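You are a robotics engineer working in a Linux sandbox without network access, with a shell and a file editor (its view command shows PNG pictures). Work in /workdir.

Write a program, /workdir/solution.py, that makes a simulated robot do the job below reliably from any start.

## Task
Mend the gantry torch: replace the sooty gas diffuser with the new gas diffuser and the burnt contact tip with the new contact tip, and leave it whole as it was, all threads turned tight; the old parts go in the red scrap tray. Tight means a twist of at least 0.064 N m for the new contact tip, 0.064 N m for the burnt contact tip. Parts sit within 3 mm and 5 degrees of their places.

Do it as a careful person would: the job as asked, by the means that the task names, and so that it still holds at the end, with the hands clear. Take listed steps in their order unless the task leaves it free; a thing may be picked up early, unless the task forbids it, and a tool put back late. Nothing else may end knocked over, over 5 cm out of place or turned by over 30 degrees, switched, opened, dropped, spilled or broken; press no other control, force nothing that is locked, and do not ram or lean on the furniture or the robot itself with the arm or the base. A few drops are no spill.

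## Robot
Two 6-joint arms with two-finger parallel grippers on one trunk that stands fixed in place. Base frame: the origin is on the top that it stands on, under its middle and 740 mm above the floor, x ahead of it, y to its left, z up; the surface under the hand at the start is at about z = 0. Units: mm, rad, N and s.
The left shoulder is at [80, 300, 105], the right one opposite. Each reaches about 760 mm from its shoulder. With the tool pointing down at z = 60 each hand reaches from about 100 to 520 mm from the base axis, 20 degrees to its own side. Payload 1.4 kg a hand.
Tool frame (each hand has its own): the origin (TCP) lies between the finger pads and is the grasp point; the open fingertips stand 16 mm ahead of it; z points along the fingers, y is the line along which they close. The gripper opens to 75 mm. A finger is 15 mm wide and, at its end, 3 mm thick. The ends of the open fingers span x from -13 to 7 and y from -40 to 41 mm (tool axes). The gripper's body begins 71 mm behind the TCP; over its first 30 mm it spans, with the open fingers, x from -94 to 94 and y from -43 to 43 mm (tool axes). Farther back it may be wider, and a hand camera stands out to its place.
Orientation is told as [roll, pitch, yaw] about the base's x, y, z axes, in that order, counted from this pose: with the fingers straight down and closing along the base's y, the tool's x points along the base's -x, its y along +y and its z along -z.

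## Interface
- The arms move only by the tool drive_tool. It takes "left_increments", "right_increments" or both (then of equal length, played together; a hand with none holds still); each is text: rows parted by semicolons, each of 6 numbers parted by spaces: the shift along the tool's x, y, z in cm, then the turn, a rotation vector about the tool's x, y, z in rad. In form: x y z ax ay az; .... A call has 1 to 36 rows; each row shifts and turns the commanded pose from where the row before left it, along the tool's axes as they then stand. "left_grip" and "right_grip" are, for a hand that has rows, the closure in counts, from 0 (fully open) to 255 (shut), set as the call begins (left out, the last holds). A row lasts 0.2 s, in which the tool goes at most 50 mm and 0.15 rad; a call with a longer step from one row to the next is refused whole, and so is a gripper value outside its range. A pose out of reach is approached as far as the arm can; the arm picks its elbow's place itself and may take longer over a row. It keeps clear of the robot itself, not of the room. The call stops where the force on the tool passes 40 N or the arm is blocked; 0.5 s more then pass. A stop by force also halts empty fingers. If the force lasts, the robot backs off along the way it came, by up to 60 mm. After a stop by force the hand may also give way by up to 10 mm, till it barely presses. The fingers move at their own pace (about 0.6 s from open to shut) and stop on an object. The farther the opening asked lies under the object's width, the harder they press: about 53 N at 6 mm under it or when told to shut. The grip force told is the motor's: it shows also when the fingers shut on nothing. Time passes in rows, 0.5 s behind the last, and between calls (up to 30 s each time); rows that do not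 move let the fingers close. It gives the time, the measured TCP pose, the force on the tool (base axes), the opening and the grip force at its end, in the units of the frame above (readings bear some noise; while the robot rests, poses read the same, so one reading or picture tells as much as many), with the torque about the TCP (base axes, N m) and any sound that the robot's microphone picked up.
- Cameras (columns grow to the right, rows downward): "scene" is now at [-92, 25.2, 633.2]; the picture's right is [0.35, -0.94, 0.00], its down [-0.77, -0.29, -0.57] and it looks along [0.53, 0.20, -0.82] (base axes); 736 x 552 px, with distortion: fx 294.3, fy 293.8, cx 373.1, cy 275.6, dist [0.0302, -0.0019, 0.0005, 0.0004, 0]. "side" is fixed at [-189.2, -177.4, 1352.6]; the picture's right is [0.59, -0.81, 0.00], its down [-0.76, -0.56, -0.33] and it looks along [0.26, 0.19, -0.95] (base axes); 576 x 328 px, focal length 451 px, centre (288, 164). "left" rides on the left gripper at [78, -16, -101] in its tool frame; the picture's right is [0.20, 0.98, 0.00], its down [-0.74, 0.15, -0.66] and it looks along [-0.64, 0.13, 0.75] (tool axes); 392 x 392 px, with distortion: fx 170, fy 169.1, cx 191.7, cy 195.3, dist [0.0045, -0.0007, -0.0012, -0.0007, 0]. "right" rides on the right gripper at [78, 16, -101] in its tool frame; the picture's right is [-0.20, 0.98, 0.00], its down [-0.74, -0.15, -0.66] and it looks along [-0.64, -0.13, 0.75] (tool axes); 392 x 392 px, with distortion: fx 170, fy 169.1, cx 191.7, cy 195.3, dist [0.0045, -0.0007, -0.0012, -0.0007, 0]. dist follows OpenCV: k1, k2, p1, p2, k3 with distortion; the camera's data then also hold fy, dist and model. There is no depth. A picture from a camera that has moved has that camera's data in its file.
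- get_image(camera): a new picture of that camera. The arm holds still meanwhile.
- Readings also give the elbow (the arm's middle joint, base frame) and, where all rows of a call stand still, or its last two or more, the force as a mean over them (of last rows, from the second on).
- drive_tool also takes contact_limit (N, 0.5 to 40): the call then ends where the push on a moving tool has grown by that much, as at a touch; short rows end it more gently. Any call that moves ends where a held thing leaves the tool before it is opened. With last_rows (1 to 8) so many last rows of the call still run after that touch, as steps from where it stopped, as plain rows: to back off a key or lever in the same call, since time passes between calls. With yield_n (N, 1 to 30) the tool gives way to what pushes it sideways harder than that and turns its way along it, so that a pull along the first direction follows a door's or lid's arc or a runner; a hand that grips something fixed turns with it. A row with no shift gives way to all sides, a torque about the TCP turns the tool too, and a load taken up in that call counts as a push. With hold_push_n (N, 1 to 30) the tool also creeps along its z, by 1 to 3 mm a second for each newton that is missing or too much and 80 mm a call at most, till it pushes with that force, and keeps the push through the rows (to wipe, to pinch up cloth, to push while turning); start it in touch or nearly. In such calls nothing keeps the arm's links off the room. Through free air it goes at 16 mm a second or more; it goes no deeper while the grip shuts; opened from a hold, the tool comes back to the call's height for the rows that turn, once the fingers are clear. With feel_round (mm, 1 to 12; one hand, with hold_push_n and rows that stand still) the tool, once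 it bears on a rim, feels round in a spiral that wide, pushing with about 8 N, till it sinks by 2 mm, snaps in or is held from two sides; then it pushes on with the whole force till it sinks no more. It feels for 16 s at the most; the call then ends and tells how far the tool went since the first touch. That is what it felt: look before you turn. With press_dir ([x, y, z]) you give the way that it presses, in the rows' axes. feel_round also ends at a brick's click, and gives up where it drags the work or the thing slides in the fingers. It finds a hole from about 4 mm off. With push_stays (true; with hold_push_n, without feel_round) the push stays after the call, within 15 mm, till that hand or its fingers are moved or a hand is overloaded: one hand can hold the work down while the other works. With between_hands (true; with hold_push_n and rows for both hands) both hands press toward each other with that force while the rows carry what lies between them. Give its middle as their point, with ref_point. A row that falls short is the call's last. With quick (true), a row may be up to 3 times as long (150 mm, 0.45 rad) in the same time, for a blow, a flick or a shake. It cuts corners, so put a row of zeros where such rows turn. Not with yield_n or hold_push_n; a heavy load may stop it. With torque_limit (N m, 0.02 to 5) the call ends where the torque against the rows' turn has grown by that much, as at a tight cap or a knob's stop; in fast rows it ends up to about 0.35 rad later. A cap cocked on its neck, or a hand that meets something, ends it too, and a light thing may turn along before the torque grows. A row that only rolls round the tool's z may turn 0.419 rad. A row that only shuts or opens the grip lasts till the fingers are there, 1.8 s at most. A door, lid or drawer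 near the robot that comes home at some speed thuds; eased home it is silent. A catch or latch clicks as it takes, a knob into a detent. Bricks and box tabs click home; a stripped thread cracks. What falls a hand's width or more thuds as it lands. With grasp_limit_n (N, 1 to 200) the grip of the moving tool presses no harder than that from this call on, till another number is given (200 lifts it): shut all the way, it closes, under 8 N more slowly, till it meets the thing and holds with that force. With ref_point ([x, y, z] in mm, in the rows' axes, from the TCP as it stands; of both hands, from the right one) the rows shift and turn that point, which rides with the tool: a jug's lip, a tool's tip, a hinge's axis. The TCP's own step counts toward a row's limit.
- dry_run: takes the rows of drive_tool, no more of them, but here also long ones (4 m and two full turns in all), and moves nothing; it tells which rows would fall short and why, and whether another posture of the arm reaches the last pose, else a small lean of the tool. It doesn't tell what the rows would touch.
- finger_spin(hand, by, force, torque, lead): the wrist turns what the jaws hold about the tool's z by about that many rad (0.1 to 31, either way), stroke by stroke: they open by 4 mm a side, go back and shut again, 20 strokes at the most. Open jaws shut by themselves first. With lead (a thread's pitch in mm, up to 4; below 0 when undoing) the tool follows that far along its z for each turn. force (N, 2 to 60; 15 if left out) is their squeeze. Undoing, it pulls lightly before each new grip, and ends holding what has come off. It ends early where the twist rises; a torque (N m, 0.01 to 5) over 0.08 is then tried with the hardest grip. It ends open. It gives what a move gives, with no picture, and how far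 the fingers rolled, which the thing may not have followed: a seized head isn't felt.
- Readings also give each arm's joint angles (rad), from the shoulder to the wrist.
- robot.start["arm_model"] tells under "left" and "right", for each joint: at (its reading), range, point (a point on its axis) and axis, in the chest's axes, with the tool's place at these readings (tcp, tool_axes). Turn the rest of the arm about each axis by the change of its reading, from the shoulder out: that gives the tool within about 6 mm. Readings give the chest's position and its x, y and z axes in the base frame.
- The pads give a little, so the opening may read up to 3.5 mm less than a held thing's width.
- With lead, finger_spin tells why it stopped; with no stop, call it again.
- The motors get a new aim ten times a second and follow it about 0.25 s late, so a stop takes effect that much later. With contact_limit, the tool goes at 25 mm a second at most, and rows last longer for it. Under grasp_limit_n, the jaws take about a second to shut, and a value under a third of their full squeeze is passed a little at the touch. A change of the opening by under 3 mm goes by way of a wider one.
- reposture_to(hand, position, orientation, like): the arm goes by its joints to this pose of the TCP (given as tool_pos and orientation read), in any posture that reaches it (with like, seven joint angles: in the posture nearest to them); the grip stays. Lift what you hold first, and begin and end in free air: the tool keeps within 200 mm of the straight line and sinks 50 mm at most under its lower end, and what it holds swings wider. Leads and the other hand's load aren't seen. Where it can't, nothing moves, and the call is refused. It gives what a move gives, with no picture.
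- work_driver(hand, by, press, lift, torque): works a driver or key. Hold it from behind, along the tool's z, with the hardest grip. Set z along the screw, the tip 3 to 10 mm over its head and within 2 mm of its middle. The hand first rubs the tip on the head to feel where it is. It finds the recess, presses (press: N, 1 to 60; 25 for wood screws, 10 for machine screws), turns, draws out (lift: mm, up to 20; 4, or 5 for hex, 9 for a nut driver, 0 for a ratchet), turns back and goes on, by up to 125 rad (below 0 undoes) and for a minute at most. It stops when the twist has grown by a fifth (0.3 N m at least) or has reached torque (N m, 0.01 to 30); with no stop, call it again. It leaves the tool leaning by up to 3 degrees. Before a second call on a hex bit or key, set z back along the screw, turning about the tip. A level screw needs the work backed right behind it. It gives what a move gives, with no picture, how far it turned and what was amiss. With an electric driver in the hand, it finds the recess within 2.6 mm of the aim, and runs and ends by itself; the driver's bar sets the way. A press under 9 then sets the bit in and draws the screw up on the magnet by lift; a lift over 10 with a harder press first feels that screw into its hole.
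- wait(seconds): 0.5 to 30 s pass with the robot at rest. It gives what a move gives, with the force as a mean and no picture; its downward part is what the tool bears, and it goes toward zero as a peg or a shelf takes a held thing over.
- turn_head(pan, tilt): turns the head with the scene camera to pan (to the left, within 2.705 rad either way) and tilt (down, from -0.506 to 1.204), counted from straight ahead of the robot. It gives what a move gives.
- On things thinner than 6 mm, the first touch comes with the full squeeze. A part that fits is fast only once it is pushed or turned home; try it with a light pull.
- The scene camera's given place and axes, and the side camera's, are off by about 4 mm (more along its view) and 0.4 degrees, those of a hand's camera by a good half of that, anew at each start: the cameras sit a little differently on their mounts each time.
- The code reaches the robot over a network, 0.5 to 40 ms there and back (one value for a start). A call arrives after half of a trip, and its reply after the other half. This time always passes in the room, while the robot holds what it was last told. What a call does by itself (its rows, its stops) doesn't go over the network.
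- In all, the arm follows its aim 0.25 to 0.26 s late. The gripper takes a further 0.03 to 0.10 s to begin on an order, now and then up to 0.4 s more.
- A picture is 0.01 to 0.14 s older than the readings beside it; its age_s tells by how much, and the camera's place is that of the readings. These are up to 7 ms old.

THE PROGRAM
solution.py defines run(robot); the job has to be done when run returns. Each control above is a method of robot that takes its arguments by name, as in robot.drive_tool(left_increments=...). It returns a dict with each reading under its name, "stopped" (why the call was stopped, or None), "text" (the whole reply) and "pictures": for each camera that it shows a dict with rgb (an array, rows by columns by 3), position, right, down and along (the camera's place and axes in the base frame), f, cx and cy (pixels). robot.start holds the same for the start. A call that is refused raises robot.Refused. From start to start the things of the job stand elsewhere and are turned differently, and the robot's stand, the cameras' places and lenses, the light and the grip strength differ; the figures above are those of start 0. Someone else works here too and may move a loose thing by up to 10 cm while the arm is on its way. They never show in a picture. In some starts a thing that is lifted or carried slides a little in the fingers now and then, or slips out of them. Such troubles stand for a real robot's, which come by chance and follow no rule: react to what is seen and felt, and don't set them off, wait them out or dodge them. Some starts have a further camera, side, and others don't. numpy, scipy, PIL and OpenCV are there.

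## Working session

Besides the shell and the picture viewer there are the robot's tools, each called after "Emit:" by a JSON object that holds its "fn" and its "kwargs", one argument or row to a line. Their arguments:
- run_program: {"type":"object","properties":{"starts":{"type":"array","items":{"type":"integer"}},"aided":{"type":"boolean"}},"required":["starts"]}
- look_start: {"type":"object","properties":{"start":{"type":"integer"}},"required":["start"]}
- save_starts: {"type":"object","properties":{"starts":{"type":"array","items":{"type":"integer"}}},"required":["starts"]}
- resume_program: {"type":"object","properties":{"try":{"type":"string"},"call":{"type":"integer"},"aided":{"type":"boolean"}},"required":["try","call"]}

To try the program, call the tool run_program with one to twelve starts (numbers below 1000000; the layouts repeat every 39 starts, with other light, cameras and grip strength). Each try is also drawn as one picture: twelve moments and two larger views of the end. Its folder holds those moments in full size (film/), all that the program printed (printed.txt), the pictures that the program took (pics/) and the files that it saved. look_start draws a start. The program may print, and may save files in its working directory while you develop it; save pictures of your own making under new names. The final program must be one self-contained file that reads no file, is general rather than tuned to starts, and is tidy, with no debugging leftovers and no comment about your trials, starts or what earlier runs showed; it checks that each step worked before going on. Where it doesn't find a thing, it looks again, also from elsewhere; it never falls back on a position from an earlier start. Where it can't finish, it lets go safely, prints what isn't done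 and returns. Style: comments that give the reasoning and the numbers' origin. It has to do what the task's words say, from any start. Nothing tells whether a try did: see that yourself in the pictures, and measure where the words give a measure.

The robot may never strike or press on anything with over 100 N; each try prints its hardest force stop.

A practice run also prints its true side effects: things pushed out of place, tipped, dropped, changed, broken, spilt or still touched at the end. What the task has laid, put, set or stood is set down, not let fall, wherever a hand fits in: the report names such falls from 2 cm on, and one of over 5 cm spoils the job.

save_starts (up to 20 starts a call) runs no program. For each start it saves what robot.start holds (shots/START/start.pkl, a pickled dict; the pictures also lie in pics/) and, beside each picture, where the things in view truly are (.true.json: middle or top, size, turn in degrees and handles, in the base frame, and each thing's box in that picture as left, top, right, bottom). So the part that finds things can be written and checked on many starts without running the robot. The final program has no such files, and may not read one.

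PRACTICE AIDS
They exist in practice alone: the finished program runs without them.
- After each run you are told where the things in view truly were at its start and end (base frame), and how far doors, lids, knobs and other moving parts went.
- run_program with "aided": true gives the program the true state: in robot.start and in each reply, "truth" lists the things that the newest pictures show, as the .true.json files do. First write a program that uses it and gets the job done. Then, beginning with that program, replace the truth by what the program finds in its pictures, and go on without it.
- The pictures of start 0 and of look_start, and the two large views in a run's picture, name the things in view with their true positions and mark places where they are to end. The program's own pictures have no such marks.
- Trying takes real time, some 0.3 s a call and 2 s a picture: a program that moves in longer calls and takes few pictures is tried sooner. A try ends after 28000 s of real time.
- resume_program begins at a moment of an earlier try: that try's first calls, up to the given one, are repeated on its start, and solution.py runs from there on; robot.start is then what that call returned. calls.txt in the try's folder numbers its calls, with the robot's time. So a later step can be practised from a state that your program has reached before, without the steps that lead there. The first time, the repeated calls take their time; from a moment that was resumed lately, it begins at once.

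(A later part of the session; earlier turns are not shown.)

```bash
cd /workdir/dev; cat k_job.py; cat probe_press.py probe_pull.py
```

```text
from k_cell import *

# ---------------------------------------------------------------------------
# Handling the parts
# ---------------------------------------------------------------------------

# Where a part's axis crosses the pads (tool frame). A lying tip is too thin for the deep grip;
# the corner grip is for one that stands close against something.
DEEP_GRIP, SHALLOW_GRIP, CORNER_GRIP = np.array([(-1, 0, 8), (1, 0, 12.5), (-2, 0, 11.5)])
# The fingers' angle to the part's axis, best first. A lean of 0.28 keeps the wrist off its
# limit. A lying part is held slantwise, so that the hand is still above it once it is upright.
UPRIGHT_LEANS = (0.28, 0.42, 0.15, 0.56, 0.7, 0.85, 1.0)
CORNER_LEANS = (0.72, 0.85)  # from 0.7 on, the fingers' slanting edge stays behind their tips
RAISING_LEANS = (1.05, 1.2, 1.35)
LYING_LEANS = (-1.3, 1.85, -1.1, 2.0, 2.15, 1.35, 2.3)
SLACKS = (9, 3)  # mm; friction's lead puts the command up to 8 mm beyond the hand
GRIP_FORCE = 30  # N; the nozzle's O-rings take 12 N to pull

Way = namedtuple("Way", "cost spin hand hover")
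Plan = namedtuple("Plan", "cost arm held opening way arc", defaults=[()])


class Replan(Trouble):
    """A closer look has shown a thing to lie otherwise; its new place is known."""


def about_axis(angle):
    return pose(rotation=turn(UP * angle))


def grips_on(part, leans, point=DEEP_GRIP):
    """A part's poses in the tool frame."""
    return [inverse(hand_at(part.grip * UP, 0, lean) @ pose(-point)) for lean in leans]


class Handler(Cell):
    def ways(self, room, part, frame, held, opening, twist=0.0):
        """The ways to hold a part at `frame`, spun about its axis, each with a hover pose to
        come from; cheapest first. With `twist`, the hand must be free to turn that much more."""
        shut = hand_spheres(room.arm.name, part.width)
        both = np.vstack([shut, hand_spheres(room.arm.name, opening)])
        on_torch = frame[2, 3] > 50
        # Where the part already lies, it can't be in the way of anything.
        counts = [not on_torch and (frame is not part.frame or room.gaps(sphere[None]).min() > 0)
                  for sphere in part.spheres(frame)]
        spheres = np.vstack([both, part.spheres(held)[counts]])
        ways = []
        for spin in HEADINGS:
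            hand = frame @ about_axis(spin) @ inverse(held)
            if abs(hand[2, 1]) > 0.12:  # the jaws stay level
                continue
            # A part that has slid deep between the fingers can be let go a little above its place.
            cost = room.cost(hand if on_torch or frame is part.frame else raised(hand, 3), spheres)
            if twist and np.isfinite(cost):
                cost += 0.3 * room.cost(about_axis(twist) @ hand, spheres)
            if not np.isfinite(cost):
                continue
            if on_torch:  # straight up, till the part and the open fingers are clear of the rest
                exits = [(0.0, UP * (97 if part is self.nozzle else 48))]
            else:  # straight up, or back along the fingers and up
                exits = [(back + (75 - length) / 5, length * unit(UP - back * hand[:3, 2]))
                         for back in (0, 0.5, 1.7) for length in (75, 50)]
            best = np.inf, None
            for extra, away in exits:
                if extra < best[0]:
                    extra += np.mean([room.cost(pose(share * away) @ hand, spheres) for share in (0.25, 0.55, 1)])
                    best = min(best, (extra, away), key=lambda entry: entry[0])
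            if best[1] is not None:
                ways.append(Way(cost + best[0], spin, hand, pose(best[1]) @ hand))
        return sorted(ways, key=lambda way: way.cost)

    def plans(self, part, grips, goals, twist=0.0):
        """The ways to take a part so that it can be brought to one of goals(arm), cheapest first."""
        plans, rooms = [], [self.room(arm, part) for arm in self.arms]
        for rank, held in enumerate(grips):
            for room in rooms:
                for opening, narrow in (part.width + 18, 0), (part.width + 9, 6):
                    picks = self.ways(room, part, part.frame, held, opening)
                    if picks:
                        break
                places = picks and next(filter(None, (self.ways(room, part, goal, held, part.width + 10, twist)
                                                      for goal in goals(room.arm))), None)
                for pick in picks if places else ():
                    # The nozzle is to keep its turn, so it wants the same spin at both ends.
                    place = min(way.cost + 15 * (part is self.nozzle and way.spin != pick.spin) for way in places)
                    blind = (20 * sum(room.hides(part.centre, hand) for hand in (pick.hover, pick.hand))
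                             + 7 * (not room.shows_plate(pick.hover)))
                    plans.append(Plan(pick.cost + place + narrow + blind * (not part.mounted) + 4 * rank,
                                      room.arm, held, opening, pick))
            if rank and len(plans) > 3 and min(plan.cost for plan in plans) < 4 * rank + 16:
                break
        return sorted(plans, key=lambda plan: plan.cost)

    def approach(self, part, plans):
        """Brings an open hand to the hover pose of the first plan that the robot allows."""
        for slack, plan in product(SLACKS, plans[:15]):
            if any(arm is not plan.arm and not is_parked(arm) for arm in self.arms):
                self.park()
            if abs(plan.arm.opening - plan.opening) > 2:
                plan.arm.jaws(plan.opening)
            if self.travel(plan.arm, plan.way.hover, *plan.arc[::-1], plan.way.hand, slack=slack):
                return plan
        raise Trouble(f"no hand gets at the {part.name}")

    def shut_on(self, arm, part, force=GRIP_FORCE):
        arm.jaws(0, force)
        self.check_grip(arm, part)

    def check_grip(self, arm, part):
        if not arm.holds(part):
            raise Trouble(f"the {part.name} is not in the fingers")

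    def lift(self, arm, part, hover, stride=12.0):
        """Takes a gripped part away; from here on it counts as the arm's load."""
        held = inverse(arm.hand) @ part.frame
        # The pads have centred it and set it parallel to themselves.
        axis = unit(held[:3, 2] * [1, 0, 1])
        arm.held = pose(carry(held, part.grip * UP) * [1, 0, 1] - part.grip * axis,
                        np.c_[np.cross(LEFTWARD, axis), LEFTWARD, axis])
        arm.load, part.frame, part.mounted = part, None, False
        self.taken_from = heading_of(arm.hand)
        arm.move(hover, stride=stride, free=False)
        self.check_grip(arm, part)

    def measure_load(self, arm, view):
        """Fits the held part's place between the pads. It may have slid farther than one fit
        reaches, so fits start from several places along its axis. The nozzle's O-rings may also
        have tilted it; a picture tells that to some 0.05 rad, so it is believed from 0.09 rad on."""
        part, before = arm.load, arm.hand @ arm.held
        fits = [part.fit_outline(view, arm, before @ pose(slid * UP), (0.7, 0.4, 2.5, 0.005, 0.005))
                for slid in (0, -4, -8, -12, 4)]
        merits = [agreeing * (0.2 + self.share_seen(view, part, frame)) for frame, agreeing in fits]
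        frame, agreeing = fits[np.argmax(merits * np.array([1.25, 1, 1, 1, 1]))]
        if part is self.nozzle:
            tilted, more = part.fit_outline(view, arm, frame, (1.0, 0.4, 3.0, 0.005, 0.1))
            if norm(tilted[:3, 2] - before[:3, 2]) > 0.09:
                frame, agreeing = tilted, more
        self.fitted = step_of(inverse(before) @ frame), agreeing  # dev
        if agreeing > 15:
            arm.held = inverse(arm.hand) @ frame

    def pick_up(self, part, plans):
        """Takes a loose part. It is looked for again from the hover pose and from just above it,
        since only there the arm's errors cancel, and since someone may have moved it."""
        plan = self.approach(part, plans)
        arm, planned = plan.arm, part.frame
        away = plan.way.hover[:3, 3] - plan.way.hand[:3, 3]
        near = np.clip((part.length - part.grip + 16 if part.standing else 30) / away[2], 0.35, 0.8)

        def aim():
            change = part.frame @ inverse(planned)
            if norm(part.centre - carry(planned, part.middle)) > 20 or norm(turn_of(change[:3, :3])) > 0.4:
                raise Replan(f"the {part.name} lies otherwise than it seemed")
            return change @ plan.way.hand

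        def insist(there):
            if not there:
                part.refuted.append(part.centre)
                part.frame = None
                raise Trouble(f"the {part.name} is no longer there")

        insist(self.sees(self.look(arm), part, arm))
        arm.move(pose(near * away) @ aim(), stride=10.0)
        view = self.look(arm)
        if unit(view.eye - part.centre)[2] > STEEP_SIGHT:
            self.sees(view, part, arm)
        insist(self.share_seen(view, part, part.frame) > 0.1)  # the fingers may hide most of it
        # At a lying part the fingertips end on the bench, and stick there; so they are trimmed above it.
        hand, short = aim(), 0 if part.standing else 5
        arm.move(pose(short * away / away[2]) @ hand, stride=10.0)
        arm.settle(raised(hand, short), 0.8, carry(plan.held, part.grip * UP), height=1.0)
        if short:
            arm.move(hand, stride=3.0, free=False)
        self.shut_on(arm, part)
        self.lift(arm, part, pose(away) @ arm.hand)
        return arm

    def take_off(self, part, plans):
        """Pulls the nozzle or a diffuser off the torch."""
        plan = self.approach(part, plans)
        arm, way = plan.arm, plan.way
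        self.look(arm)
        self.grip_on_torch(arm, part, way.hand, plan.held)
        self.lift(arm, part, way.hover)
        if arm.hand[2, 3] < way.hover[2, 3] - 8:
            raise Trouble(f"the {part.name} does not come off")
        return arm

    def grip_on_torch(self, arm, part, hand, held, force=GRIP_FORCE):
        arm.move(hand, stride=10.0)
        arm.settle(hand, 0.7, carry(held, part.grip * UP))
        try:
            self.shut_on(arm, part, force)
        except Trouble:
            part.mounted, part.frame = False, None
            raise

    def bring(self, arm, goals, twist=0.0, count=1):
        """Carries the load to hover over one of the goal frames; gives the frame, the way and a view."""
        part, room = arm.load, self.room(arm)
        goals = iter(goals)
        while True:
            batch = [goal for _, goal in zip(range(count), goals)]
            if not batch:
                raise Trouble(f"the {part.name} can't be brought to its place")
            options = [(way.cost + 15 * (part is self.nozzle and abs(wrapped(way.spin - self.taken_from)) > 0.15), goal, way)
                       for goal in batch for way in self.ways(room, part, goal, arm.held, part.width + 10, twist)]
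            for slack, (_, goal, way) in product(SLACKS, sorted(options, key=lambda option: option[0])[:8]):
                if self.travel(arm, way.hover, way.hand, slack=slack):
                    self.check_grip(arm, part)
                    view = self.look(arm)
                    self.measure_load(arm, view)
                    return goal, way, view

    def let_go(self, arm, part, away):
        """Lets the joints' push fall off, opens and withdraws."""
        arm.follow([arm.link], free=False)
        arm.jaws(part.width + 13)
        arm.load = None
        arm.move(pose(away) @ arm.hand, stride=12.0)

    def set_down(self, arm, goal, way):
        """Lowers the load onto a level. The aim lies 3 mm deeper, for the arm's errors; the
        soft joints make a light touch of it."""
        part = arm.load
        hand = goal @ about_axis(way.spin) @ inverse(arm.held)
        arm.move(raised(hand, 12), stride=12.0)
        arm.move(raised(hand, -3), stride=4.0, free=False)
        self.check_grip(arm, part)
        part.frame, part.votes = pose((arm.hand @ arm.held)[:3, 3] * FLAT + goal[2, 3] * UP, goal[:3, :3]), 0
        self.let_go(arm, part, way.hover[:3, 3] - way.hand[:3, 3])

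    def spots_for(self, arm, part, postures, count=6):
        for spot in self.free_spots(arm, part)[:3 * count:3]:
            for posture in postures:
                yield pose(spot - carry(posture, part.middle) * FLAT) @ posture

    def put_aside(self, arm):
        part = arm.load
        self.set_down(arm, *self.bring(arm, self.spots_for(arm, part, part.postures[:1] + part.postures[1::3]))[:2])

    def stages(self, part, grips, goals, twist):
        """Frames on open bench from which a part can go straight to its goal, best first."""
        now, scored = part.frame, []
        postures = part.postures[:1] if part.standing else part.postures[1::3]
        for frame in [frame for arm in self.arms for frame in self.spots_for(arm, part, postures, 2)]:
            part.frame = frame
            scored += [(plan.cost, frame) for plan in self.plans(part, grips[:3], goals, twist)[:1]]
        part.frame = now
        return [frame for _, frame in sorted(scored, key=lambda entry: entry[0])]

    def fetch(self, part, goals, upright=True, twist=0.0):
        """Gets a loose part into a hand that can bring it to one of goals(arm). Where no grip
        suits both places, the part is first laid out on open bench."""
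        for _ in range(5):
            self.park()
            if part.standing:
                grips = level = grips_on(part, UPRIGHT_LEANS) + grips_on(part, CORNER_LEANS, CORNER_GRIP)
            else:
                point = DEEP_GRIP if part.width > 15 else SHALLOW_GRIP
                level = grips_on(part, LYING_LEANS, point)
                grips = grips_on(part, RAISING_LEANS, point) if upright else level
            try:
                plans = self.plans(part, grips, goals, twist)
                if plans:
                    return self.pick_up(part, plans)
                stages = self.stages(part, grips, goals, twist)
                plans = self.plans(part, level, lambda arm: stages)
                if not plans:  # perhaps it lies otherwise than it seemed
                    if not self.confirm(part, []):
                        self.search(part)
                    continue
                arm = self.pick_up(part, plans)
                self.set_down(arm, *self.bring(arm, stages, count=8)[:2])
            except Replan:
                self.rise()
        raise Trouble(f"no good grip on the {part.name} is found")

    def rise(self):
        """Takes any hand that is down among things straight up."""
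        for arm in self.arms:
            if not (is_parked(arm) and arm.in_step):
                hand = arm.hand
                over_torch = norm(hand[:2, 3]) < 40
                top = (222 if arm.load is self.nozzle else 175) if over_torch else 95
                for height in np.arange(top - hand[2, 3], 5, -15):
                    if in_range(arm.angles_for(raised(hand, height))):
                        arm.move(raised(hand, height), stride=12.0, free=False)
                        break
                if not arm.in_step:
                    arm.get_in_step()
from wrap import *
import wrap
def press(j,part,tilt,side,leans):
    plan = j.approach(part, j.plans(part, grips_on(part, leans), lambda arm: [part.home]))
    arm, hand = plan.arm, plan.way.hand
    j.look(arm);j.grip_on_torch(arm, part, hand, plan.held, 40)
    gripped, snapped = arm.hand, False;R=turn(-UP*heading_of(gripped));M=[]
    for depth in range(14, 50, 5):
        arm.move(raised(hand, -depth), stride=4.0, free=False)
        F=j.base[:3,:3]@np.array(arm.reply[arm.name + "_ft_force"])
        give=step_of(inverse(gripped) @ arm.hand)
        M.append('%.0f,%.0f,%.0f/%.0f%s'%(*(R@F),100*give[4],'*' if 'snap' in arm.reply['text'] else ''))
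        if snapped or F[2] > 24:break
        snapped = "snap" in arm.reply["text"]
        hand = pose(side*F*FLAT)@hand @ pose(rotation=turn(-tilt*LEFTWARD * give[3:]))
    j.let_go(arm, part, 55 * UP);arm.picture()
    print('t%d s%.1f'%(tilt,side),arm.name[0],'h%d'%np.degrees(heading_of(gripped)),' '.join(M),tw('nozzle'),TRUTH['long copper nozzle']['tilt'])
def probe(j):
    j.prepare();part=j.nozzle
    for tilt,side in (0,0),(1,1.5),(0,1.5),(1,1.5),(0,1.5):
        j.park();part.frame=part.home
        plans = j.plans(part, grips_on(part, UPRIGHT_LEANS[:4]), lambda arm: [part.home])
        arm=j.take_off(part,plans);j.slide_on(arm,99);j.park()
        press(j,part,tilt,side,(.42,))
    j.park()
def run(robot):
    wrap.LOG=open('log.txt','w')
    j=J[0]=Job(Spy(robot));j.lost_over_torch=False
    for t in robot.start.get('truth') or []:
        if t['name']=='long copper nozzle':j.N=np.array(t['centre'])*FLAT
    try:probe(j)
    except Trouble as e:print('trouble',e)
from wrap import *
import wrap
def probe(j):
    j.prepare()
    part=j.nozzle
    j.locate(part)
    plans = j.plans(part, grips_on(part, UPRIGHT_LEANS[:4]), lambda arm: j.spots_for(arm, part, [pose()]))
    plan=j.approach(part,plans);arm,way=plan.arm,plan.way
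    j.look(arm);j.grip_on_torch(arm,part,way.hand,plan.held)
    h0=arm.hand
    def rep(tag):
        d=arm.hand[:3,3]-h0[:3,3];hd=heading_of(h0);R=turn(UP*-hd)
        F=R@j.base[:3,:3]@np.array(arm.reply[arm.name+'_ft_force'])
        tilt=np.degrees(R@turn_of(arm.hand[:3,:3]@h0[:3,:3].T))
        hear='pop' in arm.reply['text']
        arm.picture()
        n=TRUTH.get('long copper nozzle')
        print(tag,'d',R@d,'turn',tilt,'F',F,'pop' if hear else '','noz',R@tw('nozzle'),n['tilt'],'diff',tw('sooty gas diffuser'))
    print(where(arm));rep('grip')
    for z in (10,20,30,40,55,70,97):
        arm.move(raised(way.hand,z),stride=12.,free=False);rep(z)
def run(robot):
    wrap.LOG=open('log.txt','w')
    j=J[0]=Job(Spy(robot));j.lost_over_torch=False
    for t in robot.start.get('truth') or []:
        if t['name']=='long copper nozzle':j.N=np.array(t['centre'])*FLAT
    probe(j)
```

```bash
cd /workdir/dev; cat k_cell.py; cat wrap.py sm.py ed.py
```

```text
from k_find import *

# ---------------------------------------------------------------------------
# The work cell: what stands where, looking, and getting about
# ---------------------------------------------------------------------------

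HEADINGS = np.radians(np.arange(-180, 180, 15))


class Cell:
    def __init__(self, robot):
        self.robot = robot
        self.arms = [Arm(robot, name) for name in ("right", "left")]
        # Sizes from the hand cameras' pictures and the jaws' opening. The tips are held on the
        # hexagon, the nozzle on its straight part, the diffuser clear of the seat below it.
        self.nozzle = Nozzle("nozzle", copper, NOZZLE, 65, 52, 27.5, 10)
        self.old_tip = Part("burnt contact tip", soot, TIP, 94, 20, 11, 4)
        self.new_tip = BrightTip("new contact tip", copper, TIP, 94, 20, 11, 4)
        self.old_diffuser = Part("sooty gas diffuser", soot, DIFFUSER, 79, 13, 20, 0)
        self.new_diffuser = WhiteRing("new gas diffuser", grey, DIFFUSER, 79, 13, 20, 0)
        self.tray = Tray("scrap tray", scarlet, (50, 65), 32)
        self.rack = Box("tip rack", grey, (15, 45), 16)
        self.nozzle.blank = [circle(self.nozzle.length * UP, 11.5)[0]]  # its white mouth
        for part in self.nozzle, self.old_tip, self.old_diffuser:
            part.mounted, part.frame = True, part.home
        self.things = [self.tray, self.rack, self.new_tip, self.new_diffuser,
                       self.nozzle, self.old_tip, self.old_diffuser]
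        self.base = self.head = self.overview = None
        self.fixtures, self.leaflet = [], []

    # -- what is where

    def placed(self, *without):
        return [thing for thing in self.things if thing.frame is not None and thing not in without]

    def solids(self, arm, *without):
        """Everything that stands on the bench, as far as it is known, and the arm at rest."""
        return (self.fixtures + self.leaflet + [solid for thing in self.placed(*without) for solid in thing.solids()]
                + [solid for other in self.arms if other is not arm for solid in arm_solids(other)])

    def room(self, arm, *without):
        """The bench ends some 240 mm outside a shoulder at the least, and a wall may follow;
        the hand goes farther out only for a thing that lies there."""
        across = [carry(inverse(self.base), thing.centre)[1] for thing in self.placed()]
        sides = [Solid(self.base @ pose((0, side * (max(530, 170 + max(side * y for y in across)) + 100), 0)),
                       0, 900, (900, 100)) for side in (1, -1)]
        return Room(arm, [BENCH, PLATE] + sides + self.solids(arm, *without))

    def in_tray(self, part):
        return (isinstance(part, Part) and part.frame is not None and self.tray.frame is not None
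                and self.tray.floor.spans(part.centre))

    def on_bench(self, place):
        x, y, _ = carry(inverse(self.base), place)
        return -60 < x < 600 and abs(y) < 600

    def shown(self, view, arm, thing, *riders):
        """The pixels that are not taken up by what is already known, or by the hand itself."""
        without, shades = (thing, *riders), tones(view)
        pieces = [solid.outline() for solid in self.solids(arm, self.rack, *without)
                  if solid not in self.leaflet + BLACK_NECK]
        if self.tray in self.placed(*without) and thing.tone is not soot:
            pieces.append(carry(self.tray.frame, self.tray.pieces[0]))
        if arm:
            hand = arm.hand
            balls = hand_spheres(arm.name, arm.opening)[:-3]
            corners = np.vstack([np.eye(3), -np.eye(3)])
            pieces += [carry(hand, ball[:3] + 1.3 * ball[3] * corners) for ball in balls]
            if arm.load and arm.load not in without:
                pieces += [carry(hand @ arm.held, piece) for piece in arm.load.pieces]
        shown = clear_of(view, pieces)
        # Copper that shows well within the black neck stands in front of it.
        neck = np.uint8(clear_of(view, [solid.outline() for solid in BLACK_NECK]) == 0)
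        before = cv2.erode(neck, disc(3)) * shown * (thing.tone is copper) * (copper(*shades) > 0.5)
        before = cv2.dilate(cv2.morphologyEx(np.uint8(before), cv2.MORPH_OPEN, disc(1)), disc(8))
        shown = shown * np.maximum(1 - neck, before)
        # The leaflet and the rack are white all round. So they end where wood begins, or a dark
        # part that lies on it; the parts in the leaflet's drawings don't touch the wood.
        white = self.leaflet + (self.rack.solids() if self.rack in self.placed(thing) else [])
        insides = [clear_of(view, [solid.outline()]) == 0 for solid in white]
        inside = np.any([neck < 0, *insides], 0)
        bench = wood(*shades) | (thing.tone is not grey) & (thing.tone(*shades) > 0.2)
        bench = cv2.morphologyEx(np.uint8(bench & (shown > 0)), cv2.MORPH_OPEN, np.ones((3, 3)))
        labels = cv2.connectedComponents(bench)[1]
        islands = cv2.connectedComponents(np.uint8(inside & ~np.isin(labels, labels[~inside & (bench > 0)])))[1]
        largest = [np.bincount(islands[mask & (islands > 0)], minlength=1).argmax() for mask in insides]
        return shown * ((islands == 0) | ~np.isin(islands, largest))

    def sees(self, view, thing, arm=None):
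        """Looks for a loose thing in a view, and notes its place."""
        reach = np.inf
        if isinstance(thing, Part):
            reach = 30 * thing.width if arm else reach  # farther off, it is under six pixels wide
            thing.floors = [PLATE, *[tray.floor for tray in self.placed() if tray is self.tray], BENCH]
        before, riders = thing.frame, [part for part in self.things if thing is self.tray and self.in_tray(part)]
        found = thing.find(view, self.shown(view, arm, thing, *riders),
                           lambda place: self.on_bench(place) and norm(place - view.eye) < reach)
        for part in riders:
            part.frame = pose((thing.frame - before)[:3, 3]) @ part.frame
        if found and isinstance(thing, Part) and thing.standing:
            # Against the black neck a part looks longer, and so farther; but it can't be in the neck.
            out = thing.centre * FLAT - np.clip(thing.centre[1], 0, 80) * LEFTWARD
            thing.frame = pose(unit(out) * max(13 + thing.radius - norm(out), 0)) @ thing.frame
        return found

    def share_seen(self, view, part, frame):
        """How much of a part's outline, were it at `frame`, has the part's colour."""
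        cover = painted(view, [carry(frame, piece) for piece in part.pieces])
        cover = cv2.erode(cover, disc(1))
        return (part.tone(*tones(view)) * cover).sum() / (cover.sum() + 1e-9)

    # -- the head camera

    def head_picture(self):
        picture = self.robot.get_image(camera="scene")["pictures"]["scene"]
        return View(picture, given_pose(picture))

    def set_up(self):
        """Clears the head camera's view and ties the world frame to the torch."""
        for arm in self.arms:
            # A hand may begin just in front of the leaflet or just beside it. So it first
            # goes outward and a little back, and only then all the way back and up.
            arm.take(arm.reply)
            aside = pose((-25, 55 * SIDE[arm.name], 0)) @ arm.hand
            arm.move(aside, arm.shoulder @ hand_at((205, 65 * SIDE[arm.name], 85), 0, 0.3))
            arm.get_in_step()
            arm.follow(np.linspace(arm.link, PARKED[arm.name], 6)[1:])
        for pan in 0, 0.4, -0.4:
            self.robot.turn_head(pan=pan, tilt=1.0)
            view = self.head_picture()
            torch = find_torch(view)
            if torch is not None:
                break
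        else:
            raise Trouble("the torch is not to be seen")
        self.head = inverse(torch)
        self.base = inverse(pose(torch[:3, 3] * FLAT, turn(UP * turn_of(torch[:3, :3])[2])))
        self.fixtures = TORCH + robot_solids(self.base)
        for arm in self.arms:
            arm.shoulder = self.base @ arm.shoulder_in_base
        view.frame = self.head @ view.frame
        self.survey(view)

    def survey(self, view=None):
        """Finds the leaflet and all loose things afresh. What is not seen is taken to have stayed."""
        if view is None:
            self.park()
            view = self.head_picture()
            view.frame = self.head @ view.frame
        self.overview = view
        self.leaflet = find_leaflet(view, self.on_bench) or self.leaflet
        loose = [thing for thing in self.things if not thing.mounted
                 and all(thing is not arm.load for arm in self.arms)]
        return [thing for thing in loose if self.sees(view, thing)]

    def free_spots(self, arm, part):
        """Bare places on the bench, best first: apart from other things, handy to arm and torch."""
        spots = carry(self.base, np.mgrid[50:430:25, -400:401:25, :1].reshape(3, -1).T)
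        pixels = self.overview.project(spots[:, None] + np.vstack([circle((0, 0, 0), r)[0] for r in (10, 22, 34)]))
        bare = map_coordinates(1.0 * wood(*tones(self.overview)), pixels.T[::-1], order=0).min(0)
        room = Room(arm, [PLATE] + self.solids(arm, part))
        others = [thing.centre for thing in self.placed(part) if isinstance(thing, Part) and not thing.mounted]
        scored = []
        for spot in spots[bare > 0]:
            gap = room.gaps(np.array([[*spot + 10 * UP, 0]])).min()
            apart = min([norm(spot - centre) for centre in others] + [150])
            if gap > 40:
                scored.append((0.35 * norm(spot) + 0.4 * abs(norm((spot - arm.shoulder[:3, 3]) * FLAT) - 330)
                               - 1.5 * min(gap, 70) - apart, spot))
        return [spot for _, spot in sorted(scored, key=lambda entry: entry[0])]

    # -- getting about

    def spheres(self, arm):
        spheres = hand_spheres(arm.name, arm.opening)
        return np.vstack([spheres, arm.load.spheres(arm.held)]) if arm.load else spheres

    def travel(self, arm, hand, *then, margin=0.0, slack=0.0):
        """Takes the hand to a pose if there is a way, also on to the poses `then` and `slack`
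        mm round the last of them, for the corrections to come."""
        path = self.room(arm).route(arm.angles_for(hand), self.spheres(arm), margin)
        around = [pose(shift) @ last for last in then[-1:] for shift in circle(-slack * UP, slack, 4)[0]]
        if path is None or not arm.allows(path, [*then, *around]):
            return False
        arm.trail.append([*path[::-1], arm.link])
        arm.follow(path)
        return True

    def park(self):
        """Where no direct way is found, an arm goes back the way it came until there is one."""
        for arm in self.arms:
            while not is_parked(arm):
                path = self.room(arm).route(PARKED[arm.name], self.spheres(arm))
                if path is not None and arm.allows(path, []):
                    arm.follow(path)
                    break
                if not arm.trail:
                    raise Trouble(f"the {arm.name} arm has no way back")
                arm.follow(arm.trail.pop())
            arm.trail.clear()

    def vantage(self, arm, target, height, used=(), margin=0.0):
        """Takes the hand to where its camera has the target well clear of the fingers, from a
        heading far from the `used` ones. False if it can't."""
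        room, spheres, options = self.room(arm), self.spheres(arm), []
        # The picture is free from -0.15 to 0.65 rad off the fingers' direction.
        for lean, slant, drop in product((0.32, 0.45, 0.6), (0.3, 0.17, 0.05), (0, 35)):
            eye = (hand_at((height - drop) * UP, 0, lean) @ arm.mount)[:3, 3]
            back = eye[0] + eye[2] * np.tan(lean + slant)
            for heading in HEADINGS:
                hand = hand_at(target + (height - drop) * UP - back * turn(UP * heading)[:, 0], heading, lean)
                novelty = min([abs(wrapped(heading - other)) for other in used] + [1.0])
                options.append((room.cost(hand, spheres, margin) + 8 * (lean - slant) + drop / 12 - 12 * novelty, hand))
        options = sorted((o for o in options if np.isfinite(o[0])), key=lambda option: option[0])
        return any(self.travel(arm, hand, margin=margin) for _, hand in options[:12])

    # -- the hand cameras

    def look(self, arm):
        """A picture from the hand. Whatever it shows of the plate corrects the arm's errors."""
        view = arm.picture()
        self.sight_torch(arm, view)
        return view

    def sight_torch(self, arm, view):
        slopes = arm.camera_slopes()
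        doubt = slopes @ arm.doubt @ slopes.T
        start = np.zeros(6) if arm.sighted else rough_torch(view, doubt)
        if start is None:
            return False
        top = max([101] + [part.seat + part.length for part in self.things if part.mounted])
        into_hand = inverse(arm.hand)

        def edges(torch, reach):
            return plate_edges(view, torch, reach, lambda points: in_torch(points, top)
                               | in_hand(carry(into_hand @ torch, points), arm.opening))

        near = np.trace(doubt[:3, :3]) < 2.5**2
        step, covariance, agreeing = match(view, edges, np.eye(4), doubt,
                                           (4, 3, 2.5) if near else (8, 6, 4, 3, 2.5), start)
        # A whole view of the plate gives some 150 edges; a first fit must have most of them.
        if agreeing < (40 if arm.sighted else 90):
            return False
        view.frame = inverse(nudge(step)) @ view.frame
        arm.learn(view.frame, covariance)
        arm.sighted = True
        return True

    def calibrate(self, arm):
        """The readings are off by degrees and centimetres. Views of the plate from three
        headings measure that; until the first is fitted, the hand keeps 45 mm from everything."""
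        self.park()
        used, views, fingers = [], 0, False
        for _ in range(7):
            height, margin = ((150 + 25 * (views == 1), 10) if arm.sighted else (215, 45))
            if not self.vantage(arm, 55 * LEFTWARD, height, used, margin):
                break
            used.append(heading_of(arm.hand))
            view = arm.picture()
            fingers = fingers or arm.find_fingers(view)
            views += self.sight_torch(arm, view)
            if fingers and views >= 3:
                arm.calibrated = True
                return
        raise Trouble(f"the {arm.name} hand's camera gets no good view of the plate")

    def search(self, thing, maybe_mounted=False):
        """Finds a loose thing: with the head camera, else with the hands' cameras, first
        round the torch, which hides what stands behind it, then all over the bench."""
        if thing in self.survey():
            return
        grid = carry(self.base, [(x, y, 0) for y in (-150, 150, -380, 380) for x in (300, 130, 450)])
        for target, count in [(np.zeros(3), 2), *((place, 1) for place in grid)]:
            for arm in sorted(self.arms, key=lambda arm: norm(arm.shoulder[:3, 3] - target))[:count]:
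                used = []
                while len(used) < count and not arm.load and self.vantage(arm, target, 175, used, 5):
                    used.append(heading_of(arm.hand))
                    view = self.look(arm)
                    if maybe_mounted and count > 1 and self.share_seen(view, thing, raised(thing.home, 3)) > 0.6:
                        thing.mounted, thing.frame = True, raised(thing.home, thing.play)
                    if thing.mounted or self.sees(view, thing, arm) and self.confirm(thing, used[-1:]):
                        return self.park()
                self.park()
        thing.refuted.clear()  # one of those may have been the right place after all
        raise Trouble(f"the {thing.name} is not to be found")

    def confirm(self, thing, used):
        """A half-hidden part that stands can look like one that lies farther off. So the hands
        look at its place from new headings, until two views agree."""
        for arm in sorted(self.arms, key=lambda arm: (is_parked(arm), norm(arm.shoulder[:3, 3] - thing.centre))):
            for _ in range(2):
                before = thing.centre
                if arm.load or not self.vantage(arm, before * FLAT, 165, used, 5):
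                    break
                used = [*used, heading_of(arm.hand)]
                if self.sees(self.look(arm), thing, arm) and norm(thing.centre - before) < 8:
                    return True
            self.park()
        thing.refuted.append(thing.centre)
        thing.frame = None
        return False
# development only: logs what the job does, records the hand pictures with believed poses
import os
os.environ['OMP_NUM_THREADS']='1'
from k_steps import *
import k_arm,k_cell,k_job,k_steps,pickle,time,traceback
np.set_printoptions(precision=1,suppress=True,linewidth=200)
cv2.setNumThreads(1)
LOG=None;REC=[];J=[None];TRUTH={};NCALL=[0];NOW=[0.]
NAMES={'nozzle':'long copper nozzle','scrap tray':'red scrap tray'}
def log(*a):
    print('%4d %4.0f'%(NCALL[0],NOW[0]),*a,file=LOG,flush=True)
class Spy:
    def __init__(s,r):s._r=r;s.start=r.start;s.Refused=r.Refused
    def __getattr__(s,n):
        f=getattr(s._r,n)
        def g(**k):
            try:r=f(**k)
            except s.Refused as e:log('REFUSED',n,e);raise
            finally:NCALL[0]+=1
            if 'time' in r:NOW[0]=r['time']
            if n=='get_image' and r.get('truth'):
                TRUTH.clear();TRUTH.update({t['name']:t for t in r['truth'] if 'centre' in t})
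            h=[l for l in r.get('text','').split('\n') if 'heard' in l or 'leant' in l]
            if h or r.get('stopped'):log('   !!',n,h,r.get('stopped'))
            if n=='drive_tool' and 'out of reach' in r['text']:log('   oor:',r['text'][r['text'].index('out of reach'):][40:170].replace('\n',' '))
            if n=='dry_run' and 'fall short' in r['text']:log('   dry:',r['text'][:150].replace('\n',' '))
            return r
        return g
def where(a):
    h=a.hand;return '%s %s h%d l%.2f o%.1f'%(a.name[0],h[:3,3],np.degrees(heading_of(h)),np.arccos(-h[2,2]),a.opening)
def tw(name):
    t=TRUTH.get(NAMES.get(name,name));j=J[0]
    if not t or j.base is None:return None
    N=getattr(j,'N',None)
    return np.array(t['centre'])-N if N is not None else carry(j.base,t['centre'])
def hook(cls,name,after=None,before=None):
    f=getattr(cls,name)
    def g(self,*a,**k):
        if before:log(name,before(self,*a,**k))
        r=f(self,*a,**k)
        if after:
            m=after(self,r,*a,**k)
            if m is not None:log(name,m)
        return r
    setattr(cls,name,g)
def rec(j,arm,view,tag):
    REC.append(dict(tag=tag,n=NCALL[0],h=arm and arm.name,rgb=view.rgb.astype(np.uint8),focal=view.focal,centre=view.centre,dist=view.dist,frame=view.frame.copy(),
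      hand=arm and arm.hand,opening=arm and arm.opening,link=arm and arm.link.copy(),load=arm and arm.load and arm.load.name,held=arm and arm.held,
      things={t.name:t.frame for t in j.things},truth={k:(tw(k),v['yaw'],v['tilt']) for k,v in TRUTH.items()}))
def st(j,r,arm,view):
    rec(j,arm,view,'look');S=arm.camera_slopes();d=np.sqrt(np.trace((S@arm.doubt@S.T)[:3,:3]))
    m='#%d %s %s sd%.1f'%(len(REC)-1,r,where(arm),d)
    if arm.load and tw(arm.load.name) is not None:m+=' load err %s'%(carry(arm.hand@arm.held,arm.load.middle)-tw(arm.load.name))
    return m
hook(Cell,'sight_torch',st)
def se(j,r,view,thing,arm=None):
    t=tw(thing.name)
    if not r:return '%s NO (true %s)'%(thing.name,t)
    return '%s %s %s fit%.2f err %s'%(thing.name,thing.centre,'up' if thing.frame[2,2]>.7 else 'lying%d'%np.degrees(np.arctan2(thing.frame[1,2],thing.frame[0,2])),thing.fit,t is not None and thing.centre-t)
hook(Cell,'sees',se)
hook(Cell,'survey',lambda j,r,*a:rec(j,None,j.overview,'survey') or '#%d'%(len(REC)-1))
hook(Cell,'search',before=lambda j,t,*a:t.name)
hook(Handler,'approach',lambda j,r,p,pl:'%s cost%d op%d arc%d %s'%(p.name,r.cost,r.opening,len(r.arc),where(r.arm)))
hook(Handler,'shut_on',lambda j,r,a,p,*k:where(a)+' F%s'%np.array(a.reply[a.name+'_ft_force']))
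hook(Handler,'lift',lambda j,r,a,p,*k,**kw:where(a))
def ml(j,r,a,v):
    t=tw(a.load.name);return '%s %d -> err %s'%(j.fitted[0]*[1,1,1,57,57,57],j.fitted[1],t is not None and carry(a.hand@a.held,a.load.middle)-t)
hook(Handler,'measure_load',ml)
hook(Handler,'bring',lambda j,r,a,*k,**kw:'%s goal %s'%(where(a),r[0][:3,3]))
hook(Handler,'let_go',before=lambda j,a,p,away:where(a)+' foot %s F%s'%((a.hand@a.held)[:3,3] if a.load else '',np.array(a.reply[a.name+'_ft_force'])))
hook(Job,'holds_fast',lambda j,r,a:'%s rose %.1f %s'%(r,j.rose,where(a)))
hook(Job,'swing_back',before=lambda j,p,arc:where(p.arm)+' tw %s'%getattr(j,'twists',''))
hook(Job,'foot_height',lambda j,r,a:'%s F%s'%((a.hand@a.held)[:3,3],np.array(a.reply[a.name+'_ft_force'])))
hook(Job,'check_on_torch',lambda j,r,*a:'%.2f'%j.share)
hook(Job,'check_scrapped',lambda j,r,*a:'%.2f'%j.share)
hook(Job,'tighten',lambda j,r,*a:'%s friction %.2f'%(j.twists,j.friction))
hook(Job,'fit_nozzle',lambda j,r,*a:'%s %d'%(j.fitted[0]*[1,1,1,57,57,57],j.fitted[1]))
_settle=Arm.settle
def settle(a,hand,within=.6,point=(0,0,0),**k):
    M=[];f=a.follow
    def g(*x,**y):M.append(carry(hand,point)-carry(a.hand,point));f(*x,**y)
    a.follow=g
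    try:_settle(a,hand,within,point,**k)
    finally:
        del a.follow
        if len(M)>6:log('settle',*M,carry(hand,point)-carry(a.hand,point))
Arm.settle=settle
_follow=Arm.follow;RL={}
def follow(a,*x,**k):
    _follow(a,*x,**k);RL.setdefault(a.name,[]).append(a.rest_lead.copy())
Arm.follow=follow
for n in 'prepare take_nozzle_off fit_diffuser fit_tip fit_nozzle recover'.split():hook(Job,n,before=lambda j:'========')
hook(Job,'scrap',before=lambda j,p:'======== '+p.name)
_init=Trouble.__init__
def ti(s,*a):_init(s,*a);log('TROUBLE',*a)
Trouble.__init__=ti
def run(robot):
    global LOG
    LOG=open('log.txt','w');t0=time.process_time()
    j=J[0]=Job(Spy(robot))
    for t in robot.start.get('truth') or []:
        if t['name']=='long copper nozzle':j.N=np.array(t['centre'])*FLAT
    try:j.run()
    except Exception:traceback.print_exc(file=LOG);print('CRASH',traceback.format_exc()[-600:])
    finally:
        for n,r in RL.items():log('rest_lead',n,np.min(r,0)*1e3,np.max(r,0)*1e3)
        pickle.dump(REC,open('rec.pkl','wb'));print('calls',NCALL[0],'pics',len(REC),'time',NOW[0],'cpu %d'%(time.process_time()-t0))
# sm.py run : short summary of each start of a run
import sys,glob,re,pickle,numpy as np
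np.set_printoptions(precision=1,suppress=True,linewidth=200)
for r in sys.argv[1:]:
  for d in sorted(glob.glob('/workdir/runs/%03d_start*'%int(r))):
    T=open(d+'/log.txt').read().replace('np.float64','');L=pickle.load(open(d+'/rec.pkl','rb'))
    def sec(a,b):
        m=re.search(a+r' ========(.*?)(%s ========|\Z)'%b,T,re.S);return m.group(1) if m else ''
    def tr(s):return len(set(re.findall(r'^ *(\d+) +\d+ foot_height',s,re.M)))
    heard=re.findall(r"heard: ([^']*)'",T)
    t=L[-1]['truth'];nz=t.get('long copper nozzle')
    print(d[-11:],'tries',tr(sec('fit_diffuser','fit_tip')),tr(sec('fit_tip','fit_nozzle')),tr(sec('fit_nozzle','xxx')),heard,re.findall(r'tighten (.*)',T),re.findall(r'fit_nozzle \[(.*)\]',T)[-1:] and re.findall(r'fit_nozzle \[(.*)\]',T)[-1].split()[2],nz and nz[1:],re.findall('TROUBLE (.*)',T),'oor',T.count('oor:'),'dry',T.count('dry:'),'settle',T.count('settle'))
def rep(f,*pairs):
    s=open('/workdir/dev/'+f).read()
    for a,b in zip(pairs[::2],pairs[1::2]):
        assert s.count(a)==1,(f,s.count(a),a)
        s=s.replace(a,b)
    open('/workdir/dev/'+f,'w').write(s)
```

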